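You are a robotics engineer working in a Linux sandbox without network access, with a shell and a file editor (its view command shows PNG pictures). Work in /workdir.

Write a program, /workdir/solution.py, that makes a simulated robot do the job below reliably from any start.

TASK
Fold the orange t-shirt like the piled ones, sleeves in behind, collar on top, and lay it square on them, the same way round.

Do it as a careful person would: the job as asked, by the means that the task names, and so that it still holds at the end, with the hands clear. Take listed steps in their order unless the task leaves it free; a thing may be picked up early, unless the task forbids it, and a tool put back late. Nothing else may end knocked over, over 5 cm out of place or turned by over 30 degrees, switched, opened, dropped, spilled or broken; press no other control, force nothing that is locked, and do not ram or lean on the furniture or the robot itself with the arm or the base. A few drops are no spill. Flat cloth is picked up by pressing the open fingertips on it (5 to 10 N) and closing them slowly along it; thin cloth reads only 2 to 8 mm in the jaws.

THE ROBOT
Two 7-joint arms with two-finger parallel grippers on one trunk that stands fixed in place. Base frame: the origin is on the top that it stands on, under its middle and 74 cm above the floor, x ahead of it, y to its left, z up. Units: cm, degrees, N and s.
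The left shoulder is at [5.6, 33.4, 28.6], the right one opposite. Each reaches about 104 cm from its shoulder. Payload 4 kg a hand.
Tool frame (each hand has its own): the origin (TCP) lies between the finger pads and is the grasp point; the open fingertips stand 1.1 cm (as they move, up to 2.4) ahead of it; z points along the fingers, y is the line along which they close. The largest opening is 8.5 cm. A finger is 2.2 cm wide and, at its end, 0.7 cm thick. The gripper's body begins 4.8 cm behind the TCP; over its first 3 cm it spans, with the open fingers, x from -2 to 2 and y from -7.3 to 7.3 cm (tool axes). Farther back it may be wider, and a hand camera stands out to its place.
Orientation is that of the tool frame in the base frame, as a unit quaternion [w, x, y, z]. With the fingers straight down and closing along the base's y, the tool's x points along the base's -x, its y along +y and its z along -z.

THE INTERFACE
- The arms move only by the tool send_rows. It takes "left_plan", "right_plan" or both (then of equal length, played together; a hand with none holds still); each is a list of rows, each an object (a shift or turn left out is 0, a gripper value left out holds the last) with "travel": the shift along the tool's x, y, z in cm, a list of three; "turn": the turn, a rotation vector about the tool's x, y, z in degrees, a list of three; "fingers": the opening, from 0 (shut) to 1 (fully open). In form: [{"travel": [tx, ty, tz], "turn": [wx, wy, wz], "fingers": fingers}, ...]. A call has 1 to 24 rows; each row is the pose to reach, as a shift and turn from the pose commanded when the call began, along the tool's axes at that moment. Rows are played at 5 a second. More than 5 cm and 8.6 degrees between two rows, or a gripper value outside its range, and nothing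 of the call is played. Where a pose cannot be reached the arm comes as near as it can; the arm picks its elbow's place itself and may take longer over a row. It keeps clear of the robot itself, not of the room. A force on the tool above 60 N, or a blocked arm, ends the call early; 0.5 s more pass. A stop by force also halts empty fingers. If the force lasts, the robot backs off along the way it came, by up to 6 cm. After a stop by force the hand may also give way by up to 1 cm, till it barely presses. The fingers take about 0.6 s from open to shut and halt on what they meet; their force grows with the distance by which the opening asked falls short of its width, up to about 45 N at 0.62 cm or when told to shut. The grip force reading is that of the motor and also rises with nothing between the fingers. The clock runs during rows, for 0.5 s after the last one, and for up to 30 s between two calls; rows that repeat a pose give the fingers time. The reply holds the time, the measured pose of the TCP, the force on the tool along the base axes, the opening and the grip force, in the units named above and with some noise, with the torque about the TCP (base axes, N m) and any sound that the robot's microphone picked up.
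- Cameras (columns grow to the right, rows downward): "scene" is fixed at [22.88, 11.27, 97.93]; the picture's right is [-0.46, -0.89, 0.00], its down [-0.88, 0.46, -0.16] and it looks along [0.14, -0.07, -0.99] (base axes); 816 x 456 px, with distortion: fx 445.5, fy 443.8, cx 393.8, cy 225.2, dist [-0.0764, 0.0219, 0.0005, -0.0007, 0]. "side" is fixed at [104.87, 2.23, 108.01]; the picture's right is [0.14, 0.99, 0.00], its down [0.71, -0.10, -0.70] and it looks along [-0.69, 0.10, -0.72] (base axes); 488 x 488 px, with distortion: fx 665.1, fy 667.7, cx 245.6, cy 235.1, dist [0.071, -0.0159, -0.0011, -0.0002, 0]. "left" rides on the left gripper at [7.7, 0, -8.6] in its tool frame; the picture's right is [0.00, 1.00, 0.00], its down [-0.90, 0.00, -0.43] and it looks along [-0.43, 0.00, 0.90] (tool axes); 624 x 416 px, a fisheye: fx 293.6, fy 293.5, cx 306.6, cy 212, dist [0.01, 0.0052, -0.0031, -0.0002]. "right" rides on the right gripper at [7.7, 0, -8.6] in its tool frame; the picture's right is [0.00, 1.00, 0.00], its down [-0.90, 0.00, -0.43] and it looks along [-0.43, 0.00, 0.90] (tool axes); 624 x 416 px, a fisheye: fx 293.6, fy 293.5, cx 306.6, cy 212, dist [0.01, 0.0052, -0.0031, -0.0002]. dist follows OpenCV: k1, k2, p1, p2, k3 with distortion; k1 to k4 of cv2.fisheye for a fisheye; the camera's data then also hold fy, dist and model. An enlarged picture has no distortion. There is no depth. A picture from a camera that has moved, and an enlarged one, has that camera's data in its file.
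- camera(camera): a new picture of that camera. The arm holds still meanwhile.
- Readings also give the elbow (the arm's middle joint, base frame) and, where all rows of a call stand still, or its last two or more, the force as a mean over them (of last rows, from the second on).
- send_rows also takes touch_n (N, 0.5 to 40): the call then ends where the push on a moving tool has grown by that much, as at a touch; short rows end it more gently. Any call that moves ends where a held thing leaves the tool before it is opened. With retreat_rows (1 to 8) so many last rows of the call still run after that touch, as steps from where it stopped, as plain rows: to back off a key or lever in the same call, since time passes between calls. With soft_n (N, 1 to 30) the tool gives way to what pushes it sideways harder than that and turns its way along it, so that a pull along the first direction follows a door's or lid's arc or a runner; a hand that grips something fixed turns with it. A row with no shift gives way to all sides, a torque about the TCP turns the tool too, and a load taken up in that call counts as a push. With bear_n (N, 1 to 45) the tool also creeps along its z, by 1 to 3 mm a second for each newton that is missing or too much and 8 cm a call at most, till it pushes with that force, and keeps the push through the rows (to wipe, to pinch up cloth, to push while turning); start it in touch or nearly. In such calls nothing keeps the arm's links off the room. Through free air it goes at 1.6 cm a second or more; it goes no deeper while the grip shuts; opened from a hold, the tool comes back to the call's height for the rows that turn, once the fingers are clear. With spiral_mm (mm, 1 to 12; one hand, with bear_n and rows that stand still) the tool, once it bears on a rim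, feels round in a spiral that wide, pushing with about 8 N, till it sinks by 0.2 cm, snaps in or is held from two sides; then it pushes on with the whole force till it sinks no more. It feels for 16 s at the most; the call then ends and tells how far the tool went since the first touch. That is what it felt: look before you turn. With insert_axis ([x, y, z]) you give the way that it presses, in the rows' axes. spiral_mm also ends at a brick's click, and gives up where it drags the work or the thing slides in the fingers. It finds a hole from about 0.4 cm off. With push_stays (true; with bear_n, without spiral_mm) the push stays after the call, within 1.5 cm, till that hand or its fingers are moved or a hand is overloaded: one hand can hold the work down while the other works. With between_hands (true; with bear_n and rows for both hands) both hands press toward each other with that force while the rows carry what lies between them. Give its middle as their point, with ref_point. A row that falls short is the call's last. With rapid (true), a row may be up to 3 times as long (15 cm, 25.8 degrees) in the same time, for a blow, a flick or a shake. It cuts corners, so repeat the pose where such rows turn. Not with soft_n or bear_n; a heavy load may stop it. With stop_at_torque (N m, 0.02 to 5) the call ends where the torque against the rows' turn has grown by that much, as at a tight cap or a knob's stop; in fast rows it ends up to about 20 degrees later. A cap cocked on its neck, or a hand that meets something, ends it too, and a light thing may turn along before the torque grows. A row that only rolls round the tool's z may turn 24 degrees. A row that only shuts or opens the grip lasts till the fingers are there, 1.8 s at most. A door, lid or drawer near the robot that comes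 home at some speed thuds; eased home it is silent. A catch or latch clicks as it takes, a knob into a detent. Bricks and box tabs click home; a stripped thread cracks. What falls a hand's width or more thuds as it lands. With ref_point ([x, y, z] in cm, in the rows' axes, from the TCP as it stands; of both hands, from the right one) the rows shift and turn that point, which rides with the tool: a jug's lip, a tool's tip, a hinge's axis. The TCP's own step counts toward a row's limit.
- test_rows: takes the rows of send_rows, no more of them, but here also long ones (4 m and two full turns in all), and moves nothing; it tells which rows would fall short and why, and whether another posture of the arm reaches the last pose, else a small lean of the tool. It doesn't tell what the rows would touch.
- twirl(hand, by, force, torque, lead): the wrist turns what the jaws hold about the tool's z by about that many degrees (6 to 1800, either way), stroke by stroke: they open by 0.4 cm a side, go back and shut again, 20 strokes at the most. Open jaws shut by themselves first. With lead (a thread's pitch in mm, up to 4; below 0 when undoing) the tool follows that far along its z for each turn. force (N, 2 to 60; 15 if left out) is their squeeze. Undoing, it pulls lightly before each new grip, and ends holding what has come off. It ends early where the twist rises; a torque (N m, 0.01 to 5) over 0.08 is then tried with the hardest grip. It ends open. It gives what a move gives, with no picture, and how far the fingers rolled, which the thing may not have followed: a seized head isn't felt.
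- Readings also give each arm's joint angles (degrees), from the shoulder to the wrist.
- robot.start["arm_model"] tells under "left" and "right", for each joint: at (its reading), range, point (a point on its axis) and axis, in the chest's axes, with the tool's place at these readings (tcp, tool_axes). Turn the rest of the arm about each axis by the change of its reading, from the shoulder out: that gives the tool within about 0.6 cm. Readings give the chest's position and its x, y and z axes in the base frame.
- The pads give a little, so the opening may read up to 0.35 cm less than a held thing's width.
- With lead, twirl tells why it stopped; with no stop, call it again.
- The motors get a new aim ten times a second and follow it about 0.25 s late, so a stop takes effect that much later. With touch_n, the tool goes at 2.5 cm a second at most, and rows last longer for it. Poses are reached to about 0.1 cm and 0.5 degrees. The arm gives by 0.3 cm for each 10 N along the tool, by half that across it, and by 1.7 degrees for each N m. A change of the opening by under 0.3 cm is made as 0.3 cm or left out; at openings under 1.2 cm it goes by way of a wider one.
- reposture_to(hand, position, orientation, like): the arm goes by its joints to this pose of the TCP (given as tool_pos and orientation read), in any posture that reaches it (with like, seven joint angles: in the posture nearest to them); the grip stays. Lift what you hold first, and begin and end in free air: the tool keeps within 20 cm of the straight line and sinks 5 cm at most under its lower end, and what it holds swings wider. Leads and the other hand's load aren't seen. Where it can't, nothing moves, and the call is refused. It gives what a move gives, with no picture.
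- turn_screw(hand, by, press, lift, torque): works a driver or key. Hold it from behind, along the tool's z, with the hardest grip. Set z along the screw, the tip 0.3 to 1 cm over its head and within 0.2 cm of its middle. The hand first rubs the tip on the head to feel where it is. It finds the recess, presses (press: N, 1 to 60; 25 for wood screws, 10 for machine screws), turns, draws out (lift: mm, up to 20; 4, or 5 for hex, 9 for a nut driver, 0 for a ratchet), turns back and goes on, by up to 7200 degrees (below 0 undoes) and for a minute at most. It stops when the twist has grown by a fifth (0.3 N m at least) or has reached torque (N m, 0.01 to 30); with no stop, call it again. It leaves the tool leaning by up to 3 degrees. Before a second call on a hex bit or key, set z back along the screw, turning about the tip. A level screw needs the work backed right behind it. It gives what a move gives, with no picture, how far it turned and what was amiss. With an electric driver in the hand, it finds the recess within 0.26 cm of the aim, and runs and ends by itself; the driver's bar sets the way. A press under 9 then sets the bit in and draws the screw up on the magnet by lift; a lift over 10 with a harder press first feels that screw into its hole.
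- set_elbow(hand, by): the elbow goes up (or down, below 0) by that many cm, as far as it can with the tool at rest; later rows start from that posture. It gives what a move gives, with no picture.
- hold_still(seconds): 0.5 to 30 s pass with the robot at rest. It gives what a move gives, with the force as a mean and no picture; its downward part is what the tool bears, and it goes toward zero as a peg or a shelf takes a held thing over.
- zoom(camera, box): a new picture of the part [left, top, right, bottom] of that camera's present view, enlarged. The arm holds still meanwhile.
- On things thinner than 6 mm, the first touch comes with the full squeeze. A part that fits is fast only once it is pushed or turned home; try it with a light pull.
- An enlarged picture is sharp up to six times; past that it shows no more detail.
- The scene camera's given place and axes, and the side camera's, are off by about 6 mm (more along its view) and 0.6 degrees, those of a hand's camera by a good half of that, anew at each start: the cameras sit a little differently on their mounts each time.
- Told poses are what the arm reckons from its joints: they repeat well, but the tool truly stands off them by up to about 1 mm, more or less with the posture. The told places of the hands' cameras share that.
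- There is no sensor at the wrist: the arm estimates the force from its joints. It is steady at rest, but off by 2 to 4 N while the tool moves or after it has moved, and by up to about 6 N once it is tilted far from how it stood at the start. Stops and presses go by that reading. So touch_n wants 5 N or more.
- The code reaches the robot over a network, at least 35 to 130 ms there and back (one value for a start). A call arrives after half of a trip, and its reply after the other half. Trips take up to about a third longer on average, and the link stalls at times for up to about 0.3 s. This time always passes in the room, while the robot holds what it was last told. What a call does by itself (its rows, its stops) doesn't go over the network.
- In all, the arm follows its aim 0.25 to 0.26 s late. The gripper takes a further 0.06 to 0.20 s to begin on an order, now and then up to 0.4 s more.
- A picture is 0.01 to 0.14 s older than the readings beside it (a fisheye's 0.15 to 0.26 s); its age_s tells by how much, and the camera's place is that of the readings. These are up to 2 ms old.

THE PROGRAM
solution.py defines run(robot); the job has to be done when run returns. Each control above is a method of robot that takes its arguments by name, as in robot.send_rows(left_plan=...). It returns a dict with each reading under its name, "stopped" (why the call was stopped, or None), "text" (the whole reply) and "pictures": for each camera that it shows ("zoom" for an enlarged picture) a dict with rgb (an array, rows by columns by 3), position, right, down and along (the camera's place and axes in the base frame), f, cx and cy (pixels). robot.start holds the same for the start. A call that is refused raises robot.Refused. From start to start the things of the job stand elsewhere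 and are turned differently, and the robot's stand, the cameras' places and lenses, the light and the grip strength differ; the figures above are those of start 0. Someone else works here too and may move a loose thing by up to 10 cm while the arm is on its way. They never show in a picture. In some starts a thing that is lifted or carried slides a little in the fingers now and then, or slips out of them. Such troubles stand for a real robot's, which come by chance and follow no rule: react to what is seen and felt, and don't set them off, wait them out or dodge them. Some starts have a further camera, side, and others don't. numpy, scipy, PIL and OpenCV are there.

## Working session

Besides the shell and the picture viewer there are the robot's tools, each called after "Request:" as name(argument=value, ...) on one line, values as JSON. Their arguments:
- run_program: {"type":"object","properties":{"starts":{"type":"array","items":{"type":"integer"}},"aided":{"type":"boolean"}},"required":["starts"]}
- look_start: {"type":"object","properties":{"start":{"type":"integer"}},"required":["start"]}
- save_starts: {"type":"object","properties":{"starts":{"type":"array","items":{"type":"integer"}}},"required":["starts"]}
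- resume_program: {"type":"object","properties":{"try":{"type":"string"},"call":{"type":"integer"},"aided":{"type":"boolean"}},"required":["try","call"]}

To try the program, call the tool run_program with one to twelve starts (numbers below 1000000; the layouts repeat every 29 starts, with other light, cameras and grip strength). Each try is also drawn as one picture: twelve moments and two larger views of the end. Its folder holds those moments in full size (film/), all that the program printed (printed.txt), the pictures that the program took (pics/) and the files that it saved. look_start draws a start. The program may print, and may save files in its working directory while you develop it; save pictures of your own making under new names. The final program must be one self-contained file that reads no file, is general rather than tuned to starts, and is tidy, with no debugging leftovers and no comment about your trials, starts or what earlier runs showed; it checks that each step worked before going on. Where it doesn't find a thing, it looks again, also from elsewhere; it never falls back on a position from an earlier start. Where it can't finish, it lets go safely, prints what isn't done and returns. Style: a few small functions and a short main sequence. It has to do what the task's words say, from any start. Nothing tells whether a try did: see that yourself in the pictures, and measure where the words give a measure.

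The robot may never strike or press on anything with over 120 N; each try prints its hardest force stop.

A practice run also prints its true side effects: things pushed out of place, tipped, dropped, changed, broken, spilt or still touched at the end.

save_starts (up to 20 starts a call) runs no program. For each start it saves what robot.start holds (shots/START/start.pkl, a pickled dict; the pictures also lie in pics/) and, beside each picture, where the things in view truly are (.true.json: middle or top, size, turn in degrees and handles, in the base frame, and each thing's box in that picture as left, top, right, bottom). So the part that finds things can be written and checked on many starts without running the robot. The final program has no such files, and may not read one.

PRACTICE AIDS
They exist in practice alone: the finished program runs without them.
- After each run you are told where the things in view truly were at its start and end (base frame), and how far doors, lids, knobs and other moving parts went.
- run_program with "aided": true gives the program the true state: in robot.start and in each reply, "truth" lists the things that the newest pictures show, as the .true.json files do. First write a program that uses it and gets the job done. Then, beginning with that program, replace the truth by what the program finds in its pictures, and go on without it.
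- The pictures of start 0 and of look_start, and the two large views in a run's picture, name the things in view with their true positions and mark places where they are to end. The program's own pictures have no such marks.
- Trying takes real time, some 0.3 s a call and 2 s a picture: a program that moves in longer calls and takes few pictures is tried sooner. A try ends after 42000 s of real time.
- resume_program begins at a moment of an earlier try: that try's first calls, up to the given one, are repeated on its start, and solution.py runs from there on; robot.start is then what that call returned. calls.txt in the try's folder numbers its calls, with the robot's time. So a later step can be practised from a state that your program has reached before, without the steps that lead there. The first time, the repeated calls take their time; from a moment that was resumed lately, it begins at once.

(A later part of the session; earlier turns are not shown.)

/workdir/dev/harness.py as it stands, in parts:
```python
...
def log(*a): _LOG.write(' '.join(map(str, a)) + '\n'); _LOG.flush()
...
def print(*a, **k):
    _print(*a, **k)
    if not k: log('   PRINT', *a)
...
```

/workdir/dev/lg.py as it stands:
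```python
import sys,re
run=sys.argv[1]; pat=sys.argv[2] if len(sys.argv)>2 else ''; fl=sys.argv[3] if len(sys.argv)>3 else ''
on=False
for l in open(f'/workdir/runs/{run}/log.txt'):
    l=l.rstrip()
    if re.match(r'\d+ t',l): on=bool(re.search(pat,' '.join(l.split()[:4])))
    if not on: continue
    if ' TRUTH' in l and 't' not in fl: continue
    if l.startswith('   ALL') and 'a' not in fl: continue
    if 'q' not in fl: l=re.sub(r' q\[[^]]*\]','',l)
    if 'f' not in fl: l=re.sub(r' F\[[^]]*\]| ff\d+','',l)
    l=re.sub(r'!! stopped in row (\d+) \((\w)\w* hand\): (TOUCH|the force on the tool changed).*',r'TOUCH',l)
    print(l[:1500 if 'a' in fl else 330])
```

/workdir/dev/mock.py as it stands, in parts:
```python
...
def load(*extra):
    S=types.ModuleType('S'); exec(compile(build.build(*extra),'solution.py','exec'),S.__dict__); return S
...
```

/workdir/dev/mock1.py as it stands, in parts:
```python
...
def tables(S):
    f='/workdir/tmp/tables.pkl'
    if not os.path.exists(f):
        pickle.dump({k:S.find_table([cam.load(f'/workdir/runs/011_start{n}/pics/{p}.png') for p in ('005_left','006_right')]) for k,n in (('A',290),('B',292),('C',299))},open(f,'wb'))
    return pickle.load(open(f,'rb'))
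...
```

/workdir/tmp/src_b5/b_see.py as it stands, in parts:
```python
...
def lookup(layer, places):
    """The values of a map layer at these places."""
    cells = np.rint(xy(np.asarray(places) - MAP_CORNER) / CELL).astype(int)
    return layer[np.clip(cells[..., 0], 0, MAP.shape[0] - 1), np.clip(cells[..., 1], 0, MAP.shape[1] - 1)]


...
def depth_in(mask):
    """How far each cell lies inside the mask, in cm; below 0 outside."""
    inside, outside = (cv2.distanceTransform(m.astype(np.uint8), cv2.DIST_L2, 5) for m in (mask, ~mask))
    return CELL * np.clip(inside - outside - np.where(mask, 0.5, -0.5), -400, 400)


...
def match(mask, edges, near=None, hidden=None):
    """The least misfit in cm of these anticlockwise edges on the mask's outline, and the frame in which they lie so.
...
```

```bash
cd /workdir; cat tmp/t12.py; ls runs/017_start15/pics/*.png | xargs -n1 basename | tr '\n' ' ' | cut -c1-1500; python3 dev/lg.py 017_start16 '' f | sed -n 28,140p| cut -c1-300
```

```text
import sys,glob; sys.path.insert(0,'/workdir/dev')
import cv2; from sheet import sheet
ims=[];labs=[]
for a in sys.argv[2:]:
    if ':' in a: run,a=a.split(':')
    f=glob.glob(f'/workdir/runs/{run}/pics/{int(a):03d}_*.png')[0]; im=cv2.imread(f); h,w=im.shape[:2]; im=im[:,(w-h)//2:(w+h)//2] if 'scene' not in f else im[:,180:636]
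    ims.append(cv2.resize(im,(330,330),interpolation=cv2.INTER_AREA)); labs.append(run[-2:]+' '+f.split('/')[-1][:-4])
cv2.imwrite('/workdir/tmp/a.png',sheet(ims,int(sys.argv[1]),None,labs))
000_left.png 000_right.png 000_scene.png 000_side.png 005_left.png 006_right.png 008_left.png 011_right.png 013_right.png 021_scene.png 022_side.png 024_scene.png 025_side.png 029_right.png 031_left.png 032_right.png 040_scene.png 041_side.png 049_right.png 052_right.png 054_right.png 062_scene.png 063_side.png 065_scene.png 066_side.png 070_right.png 072_left.png 073_right.png 086_right.png 089_right.png 091_right.png 098_scene.png 099_side.png 101_scene.png 102_side.png 105_right.png 108_left.png 109_right.png 116_scene.png 117_side.png 120_scene.png 121_side.png 124_right.png 127_left.png 134_scene.png 135_side.png 137_scene.png 138_side.png 141_right.png 143_left.png 146_right.png 148_left.png 153_left.png 156_right.png 160_right.png 162_left.png 164_right.png 167_left.png 172_left.png 175_right.png 179_right.png 181_left.png 183_right.png 187_left.png 191_left.png 195_right.png 198_right.png 200_left.png 202_right.png 206_left.png 210_left.png 214_right.png 217_right.png 219_left.png 221_right.png 225_left.png 229_left.png 233_right.png 236_right.png 238_left.png 240_right.png 243_left.png 248_left.png 251_right.png 255_right.png 258_left.png 260_right.png 262_left.png 266_left.png 270_right.png 273_right.png 275_left.png 277_right.png 281_left.png 
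30 t66.5 w1061 open_out/pinch/press_and_close  | l [49.2,13.6,0.6,-146.6,-0,-0.3] F[2,0,2] w0.35 ff3 | r [17.9,-9.7,0.4,32.5,-9.7,-5.8] F[-1,-1,7] w0.61 ff12
31 t71.1 w1250 open_out/hang/carry  | l [58.9,13.3,35,-110,10.2,-0.2] F[0,1,-1] w0.26 ff28 | r [45.4,-23.5,35,69.6,-8.5,-5.1] F[1,0,0] w0.61 ff12
34 t73.5 w1360 lay_flat/open_out/stretch  | l [59.8,15.7,35,-110.2,10.1,-0.4] F[-1,-1,-2] w0.26 ff28 | r [44.5,-26,35.1,69.8,-8.5,-4.9] F[1,2,-1] w0.61 ff12 TOUCH
35 t77.2 w1499 lay_flat/open_out/carry  | l [24.8,28.1,1.1,-109.6,-10.9,19.4] F[-1,-1,-1] w0.26 ff28 | r [10.1,-13.2,1,70.1,-11,-19.4] F[1,2,2] w0.61 ff11
38 t80.6 w1591 open_out/let_go/glide  | l [23,28.8,13.1,-109.8,-11,29.3] F[1,-0,-2] w2.56 ff0 | r [8.3,-12.5,12.9,70,-11.1,-19.3] F[-1,-0,-0] w2.5 ff0
39 t84.9 w1605 look_for_shirt/look_at/travel  | l [27.3,6.4,46,-51.3,6.9,-8.7] F[2,0,-1] w8.48 ff0 | r [32.6,-37.8,44,-9.9,0.2,-0] F[-0,1,2] w8.51 ff0
   match n11 1.31 at (38.3,25.2) 67 area 1097
   match n4 0.47 at (6.0,14.5) 151 area 1097
   match n10 1.23 at (34.6,-13.5) -60 area 1097
   match n10 1.25 at (45.0,5.5) 3 area 1097
   site 59.5 (36.5,-10.4) -60
   site 127.4 (22.0,-13.2) -110
41 t91.1 w1626 spread/pinch/travel  | l [47.2,7.1,11.9,61.3,0.2,0.1] F[1,0,-0] w2.94 ff0 | r [34.3,-16.3,12.1,61.3,-2.9,-4.8] F[1,-1,2] w3.01 ff0
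44 t92.6 w1634 lay_flat/spread/pinch  | l [47.1,7.2,2,61.7,-0.2,-0.3] F[1,0,0] w2.94 ff0 | r [34.4,-16.3,2.2,61.7,-2.6,-5.2] F[-1,-1,1] w3.01 ff0
45 t94.5 w1672 spread/pinch/press_and_close  | l [47.3,7.2,0.1,61.8,-0.2,-0.3] F[1,0,2] w2.94 ff0 TOUCH
46 t96.3 w1727 spread/pinch/press_and_close  | r [34.5,-16.3,0.3,61.7,-2.5,-5] F[0,0,3] w3.01 ff0 TOUCH
47 t97.9 w1770 spread/pinch/press_and_close  | l [46.2,8,0.2,61.7,-0.1,-0.2] F[1,-0,0] w0.29 ff5 | r [33.4,-15.6,0.3,61.7,-2.5,-4.8] F[1,-0,4] w0.16 ff28
48 t102.7 w1866 spread/hang/carry  | l [26.5,33.5,42.9,30.1,-5.2,8.7] F[0,-0,-2] w0.29 ff5 | r [3.7,20.3,42.8,29.9,-10.9,18.6] F[-0,-0,2] w0.06 ff28
   PRINT Setback: the shirt is not in the fingers
49 t105.5 w1928 recovering/put_down/glide  | l [26.5,45.9,48,30.2,7.8,13.9] F[1,1,-1] w0.29 ff4 | r [3.5,32.6,48.2,30.2,-22.8,38.8] F[-1,-1,2] w0.0 ff22 !! stopped in row 7 (left hand): the arm was blocked (upper arm on something outside); the commanded pose is now
50 t110.0 w1997 put_down/let_go/glide  | l [26.5,45.9,60,30.4,16.5,18.7] F[1,1,-1] w2.5 ff0 | r [3.5,32.8,60,30.3,-72.7,38.5] F[-1,-3,2] w2.5 ff0 !! None ['the left upper arm leant on something, up to 8 N', 'stops so far: 1']
51 t116.0 w2012 look_for_shirt/look_at/travel  | l [27.4,6.7,46,-50.8,6.8,-8.7] F[1,1,-1] w8.51 ff0 | r [32.4,-37.7,44.2,-10.2,0,0] F[-1,-0,1] w8.51 ff0 !! None ['stops so far: 1']
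53 t122.1 w2030 look_for_shirt/look_at/travel  | l [28.4,50.4,46.2,37.8,0.4,0.1] F[1,0,-2] w8.51 ff0 | r [32.6,-37.8,44,-10.2,0,0] F[-0,1,2] w8.51 ff0 !! None ['stops so far: 1']
54 t125.7 w2040 look_at/unwind/settle  | l [28.4,50.4,46.2,37.9,0.4,0] F[1,-0,-1] w8.51 ff0 !! None ['stops so far: 1']
   match n11 1.94 at (32.9,12.2) -89 area 285
   match n4 1.69 at (32.4,11.9) -91 area 285
   match n10 1.38 at (18.8,58.4) 157 area 285
   match n10 1.29 at (25.8,28.4) -131 area 285
   site 2.9 (17.5,-10.0) -150
   site 85.6 (30.0,-17.5) -80
56 t129.4 w2050 draw_out/pinch/travel  | l [35.1,50.2,12,19.1,-4,-1.1] F[2,-0,0] w3.04 ff0 | r [32.6,-37.7,44,-9.8,0,0] F[0,1,1] w3.01 ff0 !! None ['stops so far: 1']
58 t130.8 w2062 lay_flat/draw_out/pinch  | l [35.1,50.1,2,18.7,-3.9,-1.6] F[1,-0,-0] w3.04 ff0 !! None ['stops so far: 1']
59 t132.5 w2100 draw_out/pinch/press_and_close  | l [35.1,50.2,0.4,18.7,-3.9,-1.6] F[2,-0,3] w3.04 ff0 TOUCH
60 t134.1 w2146 draw_out/pinch/press_and_close  | l [35.2,50.2,0.5,18.5,-3.9,-1.5] F[0,0,3] w0.32 ff4 !! None ['stops so far: 1']
61 t137.7 w2228 draw_out/hang/carry  | l [35,37.4,45.1,-14.9,6,-4.7] F[1,1,-2] w0.32 ff4 | r [32.6,-37.7,44,-9.8,0,0] F[0,1,1] w3.01 ff0 !! None ['stops so far: 1']
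62 t141.7 w2299 draw_out/hang/carry  | l [60.8,15.1,45.1,-99.8,19.2,-11.1] F[1,1,-0] w0.32 ff4 | r [32.6,-37.7,44,-10.3,0,0] F[1,1,2] w3.01 ff0 !! None ['stops so far: 1']
65 t146.9 w2445 lay_flat/draw_out/carry  | l [17.7,-10,0.9,-100,0,0.2] F[2,-0,-0] w0.32 ff4 | r [32.6,-37.7,44,-9.8,0,0] F[1,1,1] w3.01 ff0 !! None ['stops so far: 1']
68 t149.3 w2509 draw_out/let_go/glide  | l [17.6,-10,12.9,-100,0,0.2] F[1,-0,-1] w2.53 ff0 !! None ['stops so far: 1']
69 t153.1 w2519 look_for_shirt/look_at/travel  | l [31.5,3.8,45.9,-49.2,7.9,-9] F[2,1,-1] w8.51 ff0 | r [32.6,-37.7,44,-10.3,0,0] F[1,1,1] w8.51 ff0 !! None ['stops so far: 1']
   site 18.2 (17.5,7.5) 160
   site 44.8 (42.5,-5.0) -30
71 t158.4 w2535 open_out/pinch/travel  | l [51.5,11.1,12.1,-153.4,0.2,-0.2] F[2,-0,-1] w3.01 ff0 | r [19.1,-8.9,12.2,27,-8.6,-4.5] F[0,-0,2] w2.94 ff0 !! None ['stops so far: 1']
74 t160.0 w2552 lay_flat/open_out/pinch  | l [51.4,11.2,1.9,-153.3,-0.1,-0] F[2,0,-2] w3.01 ff0 | r [19.3,-8.8,2.2,26.6,-9,-4.3] F[-0,-1,2] w2.94 ff0 !! None ['stops so far: 1']
75 t161.7 w2606 open_out/pinch/press_and_close  | l [51.5,11.1,0.3,-153.3,-0.1,-0] F[1,0,1] w3.01 ff0 TOUCH
76 t163.5 w2663 open_out/pinch/press_and_close  | r [19.3,-8.9,0.4,26.6,-8.8,-4.2] F[0,-0,3] w3.01 ff0 TOUCH
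77 t166.5 w2781 open_out/pinch/press_and_close  | l [51.2,11.1,0.3,-153.3,-0.1,-0.1] F[2,0,1] w0.06 ff0 | r [19.5,-8.8,0.4,26.6,-8.5,-4.3] F[-1,-1,6] w0.48 ff28 !! None ['stops so far: 1']
   PRINT Setback: the fingers caught no cloth
78 t169.3 w2848 put_down/let_go/glide  | l [51.2,11.1,12.3,-153.2,-0.1,-0.2] F[1,1,-1] w2.5 ff0 | r [19.5,-8.8,12.3,26.6,-8.7,-4.2] F[0,-0,1] w2.5 ff0 !! None ['stops so far: 1']
79 t173.5 w2860 look_for_shirt/look_at/travel  | l [27.4,6.6,46,-50.7,7.3,-8.4] F[2,1,-2] w8.51 ff0 | r [32.6,-37.7,44.1,-9.8,-0,-0.2] F[2,0,1] w8.51 ff0 !! None ['stops so far: 1']
   match n11 1.63 at (62.5,-21.1) -52 area 614
   match n4 1.15 at (62.8,-20.7) -51 area 614
   match n10 1.20 at (39.2,-8.0) -70 area 614
   match n10 0.53 at (46.1,-3.5) -46 area 614
   site 106.4 (32.7,16.2) 70
   site 45.8 (20.8,16.7) 120
81 t177.9 w2875 spread/pinch/travel  | l [53.7,6,11.8,35.5,-0.4,0.1] F[0,-0,-1] w2.94 ff0 | r [33.4,-8.4,12,35.6,-2.3,-1.4] F[0,-0,1] w3.04 ff0 !! None ['stops so far: 1']
84 t179.4 w2891 lay_flat/spread/pinch  | l [53.7,6.2,2.1,35.5,-0.2,0.2] F[2,0,-0] w3.01 ff0 | r [33.2,-8.6,2,35.6,-2.6,-1.7] F[0,-2,2] w3.04 ff0 !! None ['stops so far: 1']
85 t181.3 w2952 spread/pinch/press_and_close  | l [53.9,6.2,0.2,36,0.5,0] F[2,1,1] w3.01 ff0 TOUCH
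86 t183.0 w3014 spread/pinch/press_and_close  | r [33.3,-8.6,0.6,35.6,-2.4,-1.6] F[2,-0,6] w3.04 ff0 TOUCH
87 t184.6 w3075 spread/pinch/press_and_close  | l [53.2,7.3,0.3,36,0.5,0] F[1,-1,0] w0.29 ff4 | r [32.7,-7.5,0.5,35.6,-2.4,-1.4] F[1,-2,3] w0.29 ff5 !! None ['stops so far: 1']
88 t188.6 w3174 spread/hang/carry  | l [51.7,-11.5,39.8,30.1,19,-10.8] F[2,0,-0] w0.29 ff3 | r [29.8,-23.9,39.8,29.8,-8.7,4.9] F[-1,0,2] w0.29 ff5 !! None ['stops so far: 1']
91 t192.7 w3273 lay_flat/spread/carry  | l [31.9,23,0.8,29.6,-4.6,8.6] F[1,-1,-1] w0.29 ff4 | r [9.8,10.2,0.9,30.4,-0.1,-0.1] F[2,-0,2] w0.29 ff5 !! None ['stops so far: 1']
94 t195.6 w3349 spread/let_go/glide  | l [30,26.5,12.8,29.7,-4.8,18.5] F[2,-0,-2] w2.5 ff0 | r [7.8,13.7,12.9,30.4,-0.1,-0] F[1,-1,2] w2.5 ff0 !! None ['stops so far: 1']
95 t200.6 w3364 look_for_shirt/look_at/travel  | l [26.9,6.1,46,-52.1,5.4,-6.9] F[2,2,-0] w8.51 ff0 | r [32.5,-37.6,44.1,-9.8,0.3,-0.3] F[-0,-1,1] w8.51 ff0 !! None ['stops so far: 1']
   match n11 1.64 at (3.5,-3.2) -156 area 834
   match n4 1.17 at (3.5,-2.7) -157 area 834
   match n10 1.06 at (45.9,2.5) 0 area 834
   match n10 1.14 at (37.7,23.0) 43 area 834
   site 4.6 (17.5,-10.0) -150
   site 5.8 (30.0,-17.5) -80
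97 t205.4 w3378 draw_out/pinch/travel  | l [32.8,24.2,12.3,-86.7,-1.2,13.8] F[1,0,-1] w2.94 ff0 | r [32.6,-37.8,44,-10.1,-0.1,-0.1] F[1,0,1] w3.04 ff0 !! None ['stops so far: 1']
99 t206.9 w3395 lay_flat/draw_out/pinch  | l [33,24.4,2.2,-86.5,-0.6,14.3] F[-1,1,0] w3.04 ff0 !! None ['stops so far: 1']
100 t208.7 w3437 draw_out/pinch/press_and_close  | l [32.9,24.3,0.5,-86.7,-0.7,13.8] F[0,0,1] w2.94 ff0 TOUCH
101 t210.3 w3479 draw_out/pinch/press_and_close  | l [33,24.2,0.5,-86.7,-1,13.9] F[1,2,3] w0.48 ff7 !! None ['stops so far: 1']
102 t214.2 w3565 draw_out/hang/carry  | l [44.4,14.2,47.3,-35.9,10.1,0.2] F[2,1,-2] w0.35 ff4 | r [32.6,-37.7,44,-10.2,-0.1,-0.1] F[0,-0,2] w3.04 ff0 !! None ['stops so far: 1']
103 t217.9 w3632 draw_out/hang/carry  | l [60.8,15,45.1,64.9,22.3,-0.5] F[1,1,-0] w0.19 ff28 | r [32.6,-37.7,44,-9.8,-0.1,-0.1] F[1,0,1] w3.04 ff0 !! None ['stops so far: 1']
106 t222.4 w3723 lay_flat/draw_out/carry  | l [17.4,-10.1,1.1,65.2,-8.8,-5.1] F[2,0,0] w0.19 ff28 | r [32.6,-37.6,44,-10,0.2,0.2] F[-0,1,2] w3.04 ff0 !! None ['stops so far: 1']
109 t224.5 w3774 draw_out/let_go/glide  | l [17.5,-10.1,13.1,65.4,-8.7,-4.9] F[0,-1,-2] w2.53 ff0 !! None ['stops so far: 1']
110 t228.7 w3791 look_for_shirt/look_at/travel  | l [31.6,3.7,46,-49.1,7.7,-9.2] F[0,-0,-0] w8.48 ff0 | r [32.6,-37.7,44,-10,0.2,0.2] F[-0,1,1] w8.51 ff0 !! None ['stops so far: 1']
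   site 18.7 (17.5,7.5) 160
   site 45.3 (42.5,-5.0) -30
112 t233.5 w3804 open_out/pinch/travel  | l [48.8,-2,11.9,-135.7,-0,0.4] F[2,0,-1] w3.01 ff0 | r [18.3,-11.3,12.2,11.6,-14.1,-2.9] F[-0,-1,1] w3.04 ff0 !! None ['stops so far: 1']
115 t235.1 w3823 lay_flat/open_out/pinch  | l [48.7,-2.1,2.1,-135.6,-0.1,-0.1] F[1,-0,0] w3.01 ff0 | r [18.6,-11.2,2.3,11.6,-13.8,-3.1] F[-0,0,2] w3.04 ff0 !! None ['stops so far: 1']
116 t236.5 w3864 open_out/pinch/press_and_close  | l [48.8,-2.1,1.2,-135.6,-0.1,-0.1] F[-0,0,2] w3.04 ff0 TOUCH
117 t238.3 w3910 open_out/pinch/press_and_close  | r [18.6,-11.2,0.5,11.6,-13.6,-2.9] F[-0,-1,3] w3.04 ff0 TOUCH
118 t239.9 w3963 open_out/pinch/press_and_close  | l [48.7,-2.2,1.4,-135.7,-0.1,-0.1] F[2,1,1] w0.35 ff28 | r [18.7,-11.2,0.6,11.6,-13.6,-2.8] F[-1,-0,8] w0.38 ff28 !! None ['stops so far: 1']
119 t243.9 w4088 open_out/hang/carry  | l [57.5,9.8,34.8,-109.9,10.1,-0] F[2,1,-0] w0.32 ff28 | r [47.1,-19.9,34.8,70.2,-10.2,-0.2] F[-1,-1,1] w0.35 ff28 !! None ['stops so far: 1']
122 t245.8 w4139 lay_flat/open_out/stretch  | l [58.1,11.3,34.8,-109.9,10,-0.1] F[1,0,0] w0.32 ff28 | r [46.4,-21.4,34.8,70.1,-10.2,-0.2] F[0,1,2] w0.35 ff28 TOUCH
123 t249.6 w4243 lay_flat/open_out/carry  | l [23.3,23.3,1.1,-110,-19.1,11.2] F[2,-2,2] w0.32 ff28 | r [11.9,-8.3,0.9,69.8,-4.8,-8.4] F[2,0,2] w0.35 ff28 !! None ['stops so far: 1']
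126 t252.7 w4334 open_out/let_go/glide  | l [21.3,24,13,-110.1,-18.9,11.1] F[1,-0,-3] w2.53 ff0 | r [10,-7.6,13,69.7,-15,-8.5] F[-0,-2,-0] w2.43 ff0 !! None ['stops so far: 1']
127 t256.5 w4346 look_for_shirt/look_at/travel  | l [27.3,6.4,46.1,-51.5,7,-9] F[1,2,-1] w8.48 ff0 | r [32.6,-37.5,44.1,-10,-0.1,0] F[-2,-0,1] w8.51 ff0 !! None ['stops so far: 1']
   match n11 1.57 at (56.9,0.8) -19 area 628
   match n4 1.03 at (56.7,0.4) -19 area 628
   match n10 0.84 at (27.0,-2.1) -63 area 628
   match n10 0.92 at (37.8,7.1) -33 area 628
   site 5.4 (17.5,-10.0) -150
   site 7.3 (17.5,-10.0) -150
129 t260.6 w4361 draw_out/pinch/travel  | l [26.5,26,12.5,-103.8,7.3,31.4] F[0,1,-2] w2.94 ff0 | r [32.7,-37.7,43.9,-9.9,-0.1,-0.1] F[-2,-1,2] w2.94 ff0 !! None ['stops so far: 1']
131 t262.1 w4384 lay_flat/draw_out/pinch  | l [26.7,25.8,2.6,-103.4,7.6,31.4] F[2,2,-1] w2.94 ff0 !! None ['stops so far: 1']
132 t263.8 w4429 draw_out/pinch/press_and_close  | l [26.7,25.8,1.1,-103.4,7.5,31.4] F[1,1,1] w3.01 ff0 TOUCH
133 t265.4 w4467 draw_out/pinch/press_and_close  | l [26.7,25.7,1.1,-103.4,7.8,31.5] F[2,3,1] w0.32 ff7 !! None ['stops so far: 1']
134 t268.6 w4556 draw_out/hang/carry  | l [32.9,15,42.9,-81.4,7,5.8] F[1,1,-2] w0.26 ff4 | r [32.6,-37.7,44,-9.9,-0.1,-0.1] F[-1,-1,2] w2.94 ff0 !! None ['stops so far: 1']
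135 t271.6 w4634 draw_out/hang/carry  | l [60.7,15,45,-10.3,21.9,0.2] F[0,2,-1] w0.26 ff5 | r [32.6,-37.7,44,-9.9,-0.1,-0.1] F[-1,-1,2] w2.94 ff0 !! None ['stops so far: 1']
138 t276.9 w4771 lay_flat/draw_out/carry  | l [17.8,-10.2,1,-9.8,0.1,-0] F[1,0,-1] w0.26 ff5 | r [32.6,-37.7,43.9,-10.4,-0.1,0.4] F[-1,-2,3] w2.94 ff0 !! None ['stops so far: 1']
141 t280.1 w4823 draw_out/let_go/glide  | l [17.7,-10.2,12.8,-9.8,0.1,-0] F[0,1,-0] w2.56 ff0 !! None ['stops so far: 1']
142 t283.2 w4830 look_for_shirt/look_at/travel  | l [31.6,3.8,46.1,-49.1,7.7,-9.1] F[1,0,0] w8.51 ff0 | r [32.6,-37.7,44,-10.2,0.4,0.1] F[-0,-1,2] w8.51 ff0 !! None ['stops so far: 1']
   site 39.1 (32.5,17.5) 90
   site 18.8 (17.5,7.5) 160
   site 45.3 (42.5,-5.0) -30
   site 26.3 (15.0,7.5) 160
144 t287.9 w4848 open_out/pinch/travel  | l [44.3,-4.5,12.1,29.2,0.1,-0.1] F[1,0,-1] w2.94 ff0 | r [20,-9.5,12.2,23.9,-9.1,-4.3] F[-2,-1,1] w3.04 ff0 !! None ['stops so far: 1']
147 t290.2 w4883 lay_flat/open_out/pinch  | l [44.3,-4.5,2,29.2,0.1,-0.1] F[0,1,-1] w2.94 ff0 | r [20.1,-9.3,2.2,23.4,-9.1,-3.7] F[2,0,2] w3.04 ff0 !! None ['stops so far: 1']
148 t291.9 w4929 open_out/pinch/press_and_close  | l [44.3,-4.6,0.5,29.2,0.1,0] F[0,1,3] w2.94 ff0 TOUCH
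```

```bash
cd /workdir; cat > tmp/n2.py <<'E'
import glob,re,sys,pickle,numpy as np
sys.path.insert(0,'/workdir/dev'); import mock
S=mock.load(); T=pickle.load(open('/workdir/tmp/tables.pkl','rb')); E={k:S.depth_in(v[0]) for k,v in T.items()}
rows=[]
for run in sorted(glob.glob('runs/01[2-9]_*')+glob.glob('runs/0[2-9]*')):
    try: L=open(run+'/log.txt').read().split('\n')
    except: continue
    st=mock.STAND[int(run.split('start')[1])%29]; cur={}; prev=''
    for l in L:
        m=re.match(r'(\d+) t\S+ w\d+ (\S+)',l)
        if not m: continue
        H={h:(eval(p),float(w),int(ff)) for h,p,w,ff in re.findall(r'\| (l|r) (\[[^]]*\]) F\[[^]]*\] w(\S+) ff(-?\d+)',l)}
        if re.search('pinch|press_and',m[2]) and 'travel' not in m[2] and 'TOUCH' not in l:
            for h,(p,w,ff) in H.items():
                if w<1.5 and h not in cur:
                    cur[h]=dict(run=run[5:],n=m[1],op=[o for o in m[2].split('/') if o!='lay_flat'][0],h=h,p=p,seq=[(w,ff)],edge=float(S.lookup(E[st],complex(*p[:2])))); rows.append(cur[h])
        elif 'let_go' in m[2] or 'travel' in m[2]: cur={}
        else:
            for h,(p,w,ff) in H.items():
                if h in cur and w<2: cur[h]['seq'].append((w,ff))
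pickle.dump(rows,open('tmp/pinches.pkl','wb'))
print(len(rows))
for r in rows:
    s=r['seq']
    if min(w for w,_ in s)<0.21: print(r['run'],r['n'],r['op'],r['h'],'edge %.0f'%r['edge'],'lean %.0f'%np.hypot(*r['p'][4:]),s)
for op in sorted({r['op'] for r in rows}):
    R=[r for r in rows if r['op']==op]; w=np.array([r['seq'][0] for r in R]); print(op,len(R),np.percentile(w[:,0],[5,25,50,75,95]).round(2),'low ff',(w[:,1]<16).mean().round(2))
print(sorted((round(r['edge']),r['seq'][0][0]) for r in rows if r['edge']<7))
E
python3 tmp/n2.py
```

```text
428
013_start10 49 draw_out l edge 27 lean 14 [(0.2, 29), (0.2, 29), (0.2, 29), (0.2, 29)]
013_start12 44 open_out r edge 9 lean 9 [(0.19, 22), (0.19, 22), (0.19, 22), (0.17, 22)]
013_start12 61 spread l edge 33 lean 7 [(0.36, 3), (0.19, 21), (0.19, 22)]
013_start12 109 fold_over r edge 24 lean 11 [(0.43, 2), (0.19, 22)]
013_start24 62 open_out l edge 15 lean 0 [(0.52, 8), (0.52, 7), (0.0, 30), (0.0, 31), (0.0, 31)]
013_start9 47 spread r edge 32 lean 0 [(0.0, 33), (0.0, 33), (0.0, 33)]
013_start9 95 spread r edge 27 lean 5 [(0.2, 9), (0.2, 9), (0.2, 8)]
013_start9 109 spread r edge 29 lean 4 [(0.16, 40), (0.16, 41), (0.16, 41)]
014_start12 44 open_out r edge 6 lean 7 [(0.17, 21), (0.17, 22), (0.17, 22), (0.17, 21)]
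014_start12 125 spread r edge 23 lean 0 [(0.43, 4), (0.19, 22), (0.19, 21)]
014_start6 63 open_out r edge 16 lean 17 [(0.0, 20), (0.0, 19), (0.0, 20)]
015_start13 132 open_out l edge 27 lean 10 [(0.19, 5), (0.16, 5), (0.16, 4), (0.03, 0)]
015_start13 212 open_out r edge 5 lean 14 [(0.24, 7), (0.19, 7), (0.19, 7), (0.24, 7)]
015_start25 129 open_out l edge 16 lean 0 [(0.19, 10), (0.19, 10), (0.19, 10), (0.19, 10)]
015_start25 144 draw_out l edge 23 lean 0 [(0.23, 7), (0.19, 7), (0.19, 7), (0.19, 7)]
016_start24 48 spread l edge 14 lean 0 [(0.2, 38), (0.2, 37), (0.2, 38)]
017_start0 30 open_out l edge 13 lean 0 [(0.2, 45), (0.2, 45), (0.2, 45), (0.2, 45)]
017_start0 63 spread l edge 1 lean 27 [(0.0, 36)]
017_start0 74 spread l edge 1 lean 28 [(0.0, 32)]
017_start0 84 spread l edge 1 lean 28 [(0.0, 36)]
017_start0 94 spread l edge 1 lean 31 [(0.0, 33)]
017_start0 104 spread l edge 1 lean 17 [(0.0, 36)]
017_start0 114 spread l edge 1 lean 20 [(0.0, 36)]
017_start0 124 spread l edge 1 lean 30 [(0.0, 37)]
017_start0 134 spread l edge 1 lean 20 [(0.0, 33)]
017_start0 144 spread l edge 1 lean 20 [(0.0, 36)]
017_start0 154 spread l edge 1 lean 20 [(0.0, 0)]
017_start0 164 spread l edge 1 lean 20 [(0.08, 10)]
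017_start13 49 spread r edge 2 lean 0 [(0.16, 8), (0.16, 7), (0.16, 7), (0.19, 8)]
017_start15 30 open_out l edge 13 lean 0 [(0.43, 8), (0.43, 8), (0.17, 0), (0.0, 24)]
017_start15 63 open_out l edge 8 lean 1 [(0.13, 30), (0.0, 24), (0.0, 24)]
017_start16 47 spread r edge 2 lean 5 [(0.16, 28), (0.06, 28), (0.0, 22)]
017_start16 77 open_out l edge 9 lean 0 [(0.06, 0)]
017_start16 101 draw_out l edge 31 lean 14 [(0.48, 7), (0.35, 4), (0.19, 28), (0.19, 28)]
017_start16 150 open_out l edge 3 lean 0 [(0.19, 28), (0.19, 28), (0.19, 28), (0.19, 28)]
017_start19 47 spread r edge 2 lean 7 [(0.19, 42), (0.19, 42), (0.19, 42)]
017_start23 47 spread l edge 23 lean 0 [(0.17, 45), (0.17, 45), (0.17, 45)]
017_start23 64 spread r edge 1 lean 0 [(0.2, 6), (0.2, 6), (0.2, 7)]
draw_out 63 [0.27 0.34 0.43 0.49 0.68] low ff 0.52
fold_over 29 [0.28 0.36 0.41 0.43 0.53] low ff 0.59
open_out 112 [0.19 0.35 0.43 0.49 0.64] low ff 0.38
pile_up 26 [0.36 0.47 0.64 0.7  0.76] low ff 0.38
spread 132 [0.   0.29 0.35 0.4  0.46] low ff 0.69
transfer 8 [0.27 0.3  0.38 0.43 0.46] low ff 1.0
tuck 58 [0.26 0.33 0.36 0.4  0.43] low ff 0.72
[(1, 0.0), (1, 0.0), (1, 0.0), (1, 0.0), (1, 0.0), (1, 0.0), (1, 0.0), (1, 0.0), (1, 0.0), (1, 0.0), (1, 0.08), (1, 0.2), (1, 0.26), (1, 0.35), (1, 0.36), (2, 0.16), (2, 0.16), (2, 0.19), (2, 0.29), (2, 0.31), (2, 0.33), (2, 0.38), (2, 0.49), (2, 0.64), (3, 0.19), (3, 0.31), (3, 0.33), (3, 0.35), (3, 0.36), (3, 0.36), (3, 0.36), (3, 0.43), (3, 0.59), (4, 0.28), (4, 0.36), (4, 0.4), (4, 0.4), (4, 0.41), (4, 0.41), (4, 0.43), (4, 0.48), (4, 0.64), (4, 0.65), (5, 0.24), (5, 0.27), (5, 0.29), (5, 0.3), (5, 0.34), (5, 0.35), (5, 0.35), (5, 0.4), (5, 0.41), (5, 0.41), (5, 0.41), (5, 0.43), (5, 0.43), (5, 0.44), (5, 0.48), (5, 0.52), (5, 0.65), (5, 0.68), (6, 0.17), (6, 0.28), (6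, 0.36), (6, 0.36), (6, 0.4), (6, 0.41), (6, 0.43), (6, 0.43), (6, 0.44), (6, 0.64), (7, 0.23)]
```

```bash
cd /workdir; python3 tmp/t12.py 5 017_start15:124 127 134 135 137 138 141 40 41 116 017_start0:72 73 017_start16:53 52 71
```

```text
Traceback (most recent call last):
  File "/workdir/tmp/t12.py", line 6, in <module>
    f=glob.glob(f'/workdir/runs/{run}/pics/{int(a):03d}_*.png')[0]; im=cv2.imread(f); h,w=im.shape[:2]; im=im[:,(w-h)//2:(w+h)//2] if 'scene' not in f else im[:,180:636]
      ~~~~~~~~~~~~~~~~~~~~~~~~~~~~~~~~~~~~~~~~~~~~~~~~~~~~~~~~~^^^
IndexError: list index out of range
```

```bash
cd /workdir; ls runs/017_start16/pics/*.png runs/017_start0/pics/*.png | xargs -n1 basename | tr '\n' ' ' | cut -c1-1900;  python3 tmp/t12.py 5 017_start15:124 127 134 135 137 138 141 40 41 117
```

```text
000_left.png 000_right.png 000_scene.png 000_side.png 005_left.png 006_right.png 008_left.png 011_left.png 013_left.png 021_scene.png 022_side.png 024_scene.png 025_side.png 029_right.png 032_left.png 033_right.png 040_scene.png 041_side.png 045_scene.png 046_side.png 050_left.png 053_left.png 054_right.png 062_scene.png 063_side.png 065_scene.png 066_side.png 070_right.png 072_left.png 073_right.png 084_left.png 086_left.png 087_right.png 096_left.png 098_left.png 099_right.png 107_left.png 110_left.png 111_right.png 119_left.png 121_left.png 122_right.png 130_left.png 133_left.png 134_right.png 142_left.png 144_left.png 145_right.png 153_left.png 155_left.png 156_right.png 164_left.png 166_left.png 167_right.png 175_left.png 178_left.png 179_right.png 186_left.png 189_left.png 190_right.png 197_left.png 200_left.png 201_right.png 207_scene.png 208_side.png 210_scene.png 211_side.png 214_right.png 218_left.png 222_left.png 225_left.png 227_left.png 229_left.png 000_left.png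 000_right.png 000_scene.png 000_side.png 005_left.png 006_right.png 008_left.png 011_left.png 013_left.png 021_scene.png 022_side.png 024_scene.png 025_side.png 029_left.png 031_left.png 032_right.png 040_scene.png 041_side.png 045_scene.png 046_side.png 050_left.png 053_left.png 054_right.png 067_left.png 071_left.png 074_left.png 081_scene.png 082_side.png 084_scene.png 085_side.png 088_left.png 091_left.png 092_right.png 100_left.png 102_left.png 103_right.png 111_scene.png 112_side.png 114_scene.png 115_side.png 118_left.png 121_left.png 128_scene.png 129_side.png 131_scene.png 132_side.png 135_left.png 137_left.png 138_right.png 145_scene.png 146_side.png 149_scene.png 150_side.png 153_left.png 155_left.png 162_scene.png 163_side.png 165_scene.png 166_side.png 169_left.png 171_left.png 172_right.png 179_scene.png 180_side.png 183_scene.png 184_side.png 
```

View /workdir/tmp/a.png

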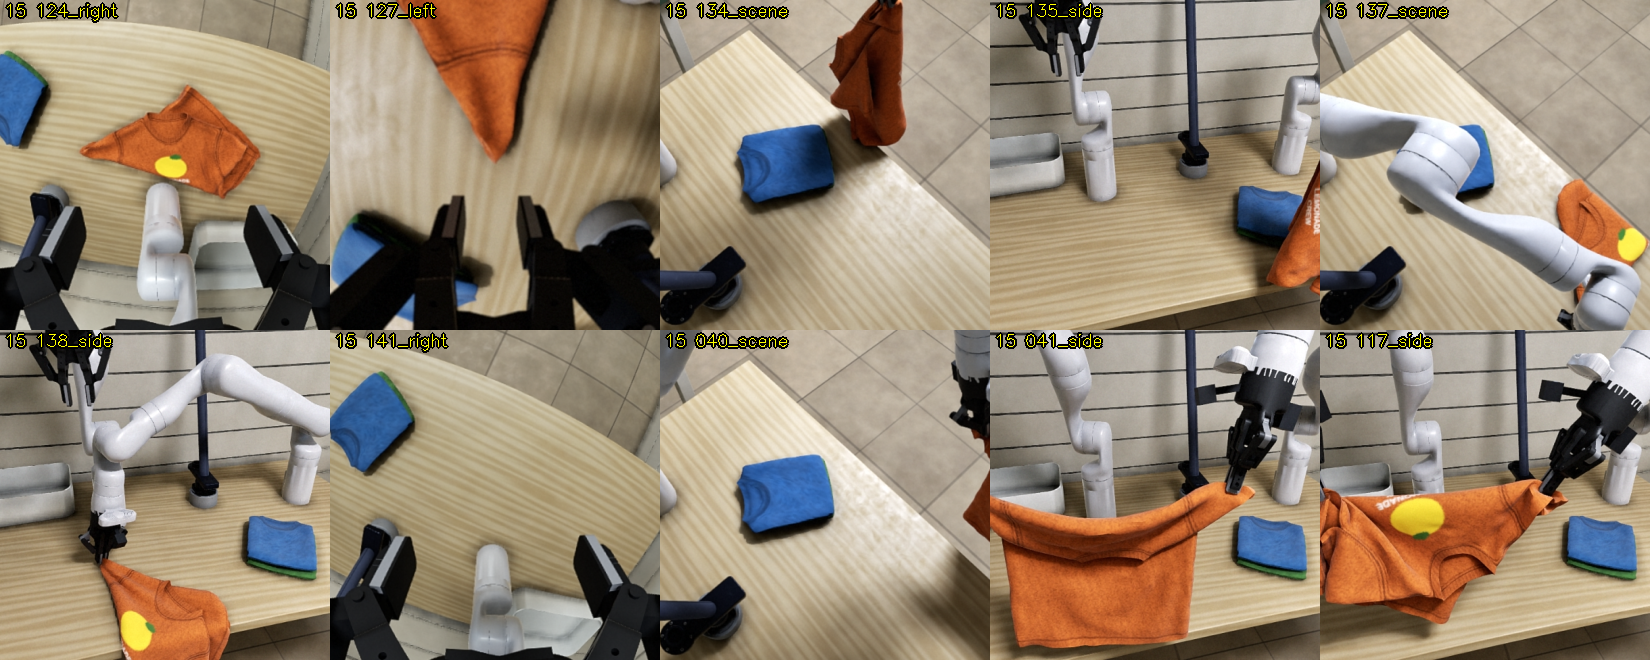

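```bash
cd /workdir; python3 dev/strips.py 017_start13 017_start19 017_start23 016_start17 015_start3 015_start13 014_start13 014_start3; grep -h "flaws\|piling" runs/017_start{13,19,23}/log.txt
```

```text
   piling 34.0
   piling 4.2
   piling 5.6
   flaws {'edges': 0.47, 'size': 0.55, 'sticks': 0.64, 'is': 0.62, 'front': 0.67, 'pile': 0.0}
   piling 12.1
   piling 15.1
   flaws {'edges': 0.66, 'size': 0.64, 'sticks': 0.65, 'is': 0.56, 'front': 0.4, 'pile': 0.0}
   piling 14.4
   piling 15.1
   flaws {'edges': 0.8, 'size': 0.66, 'sticks': 0.64, 'is': 0.56, 'front': 0.16, 'pile': 0.0}
```

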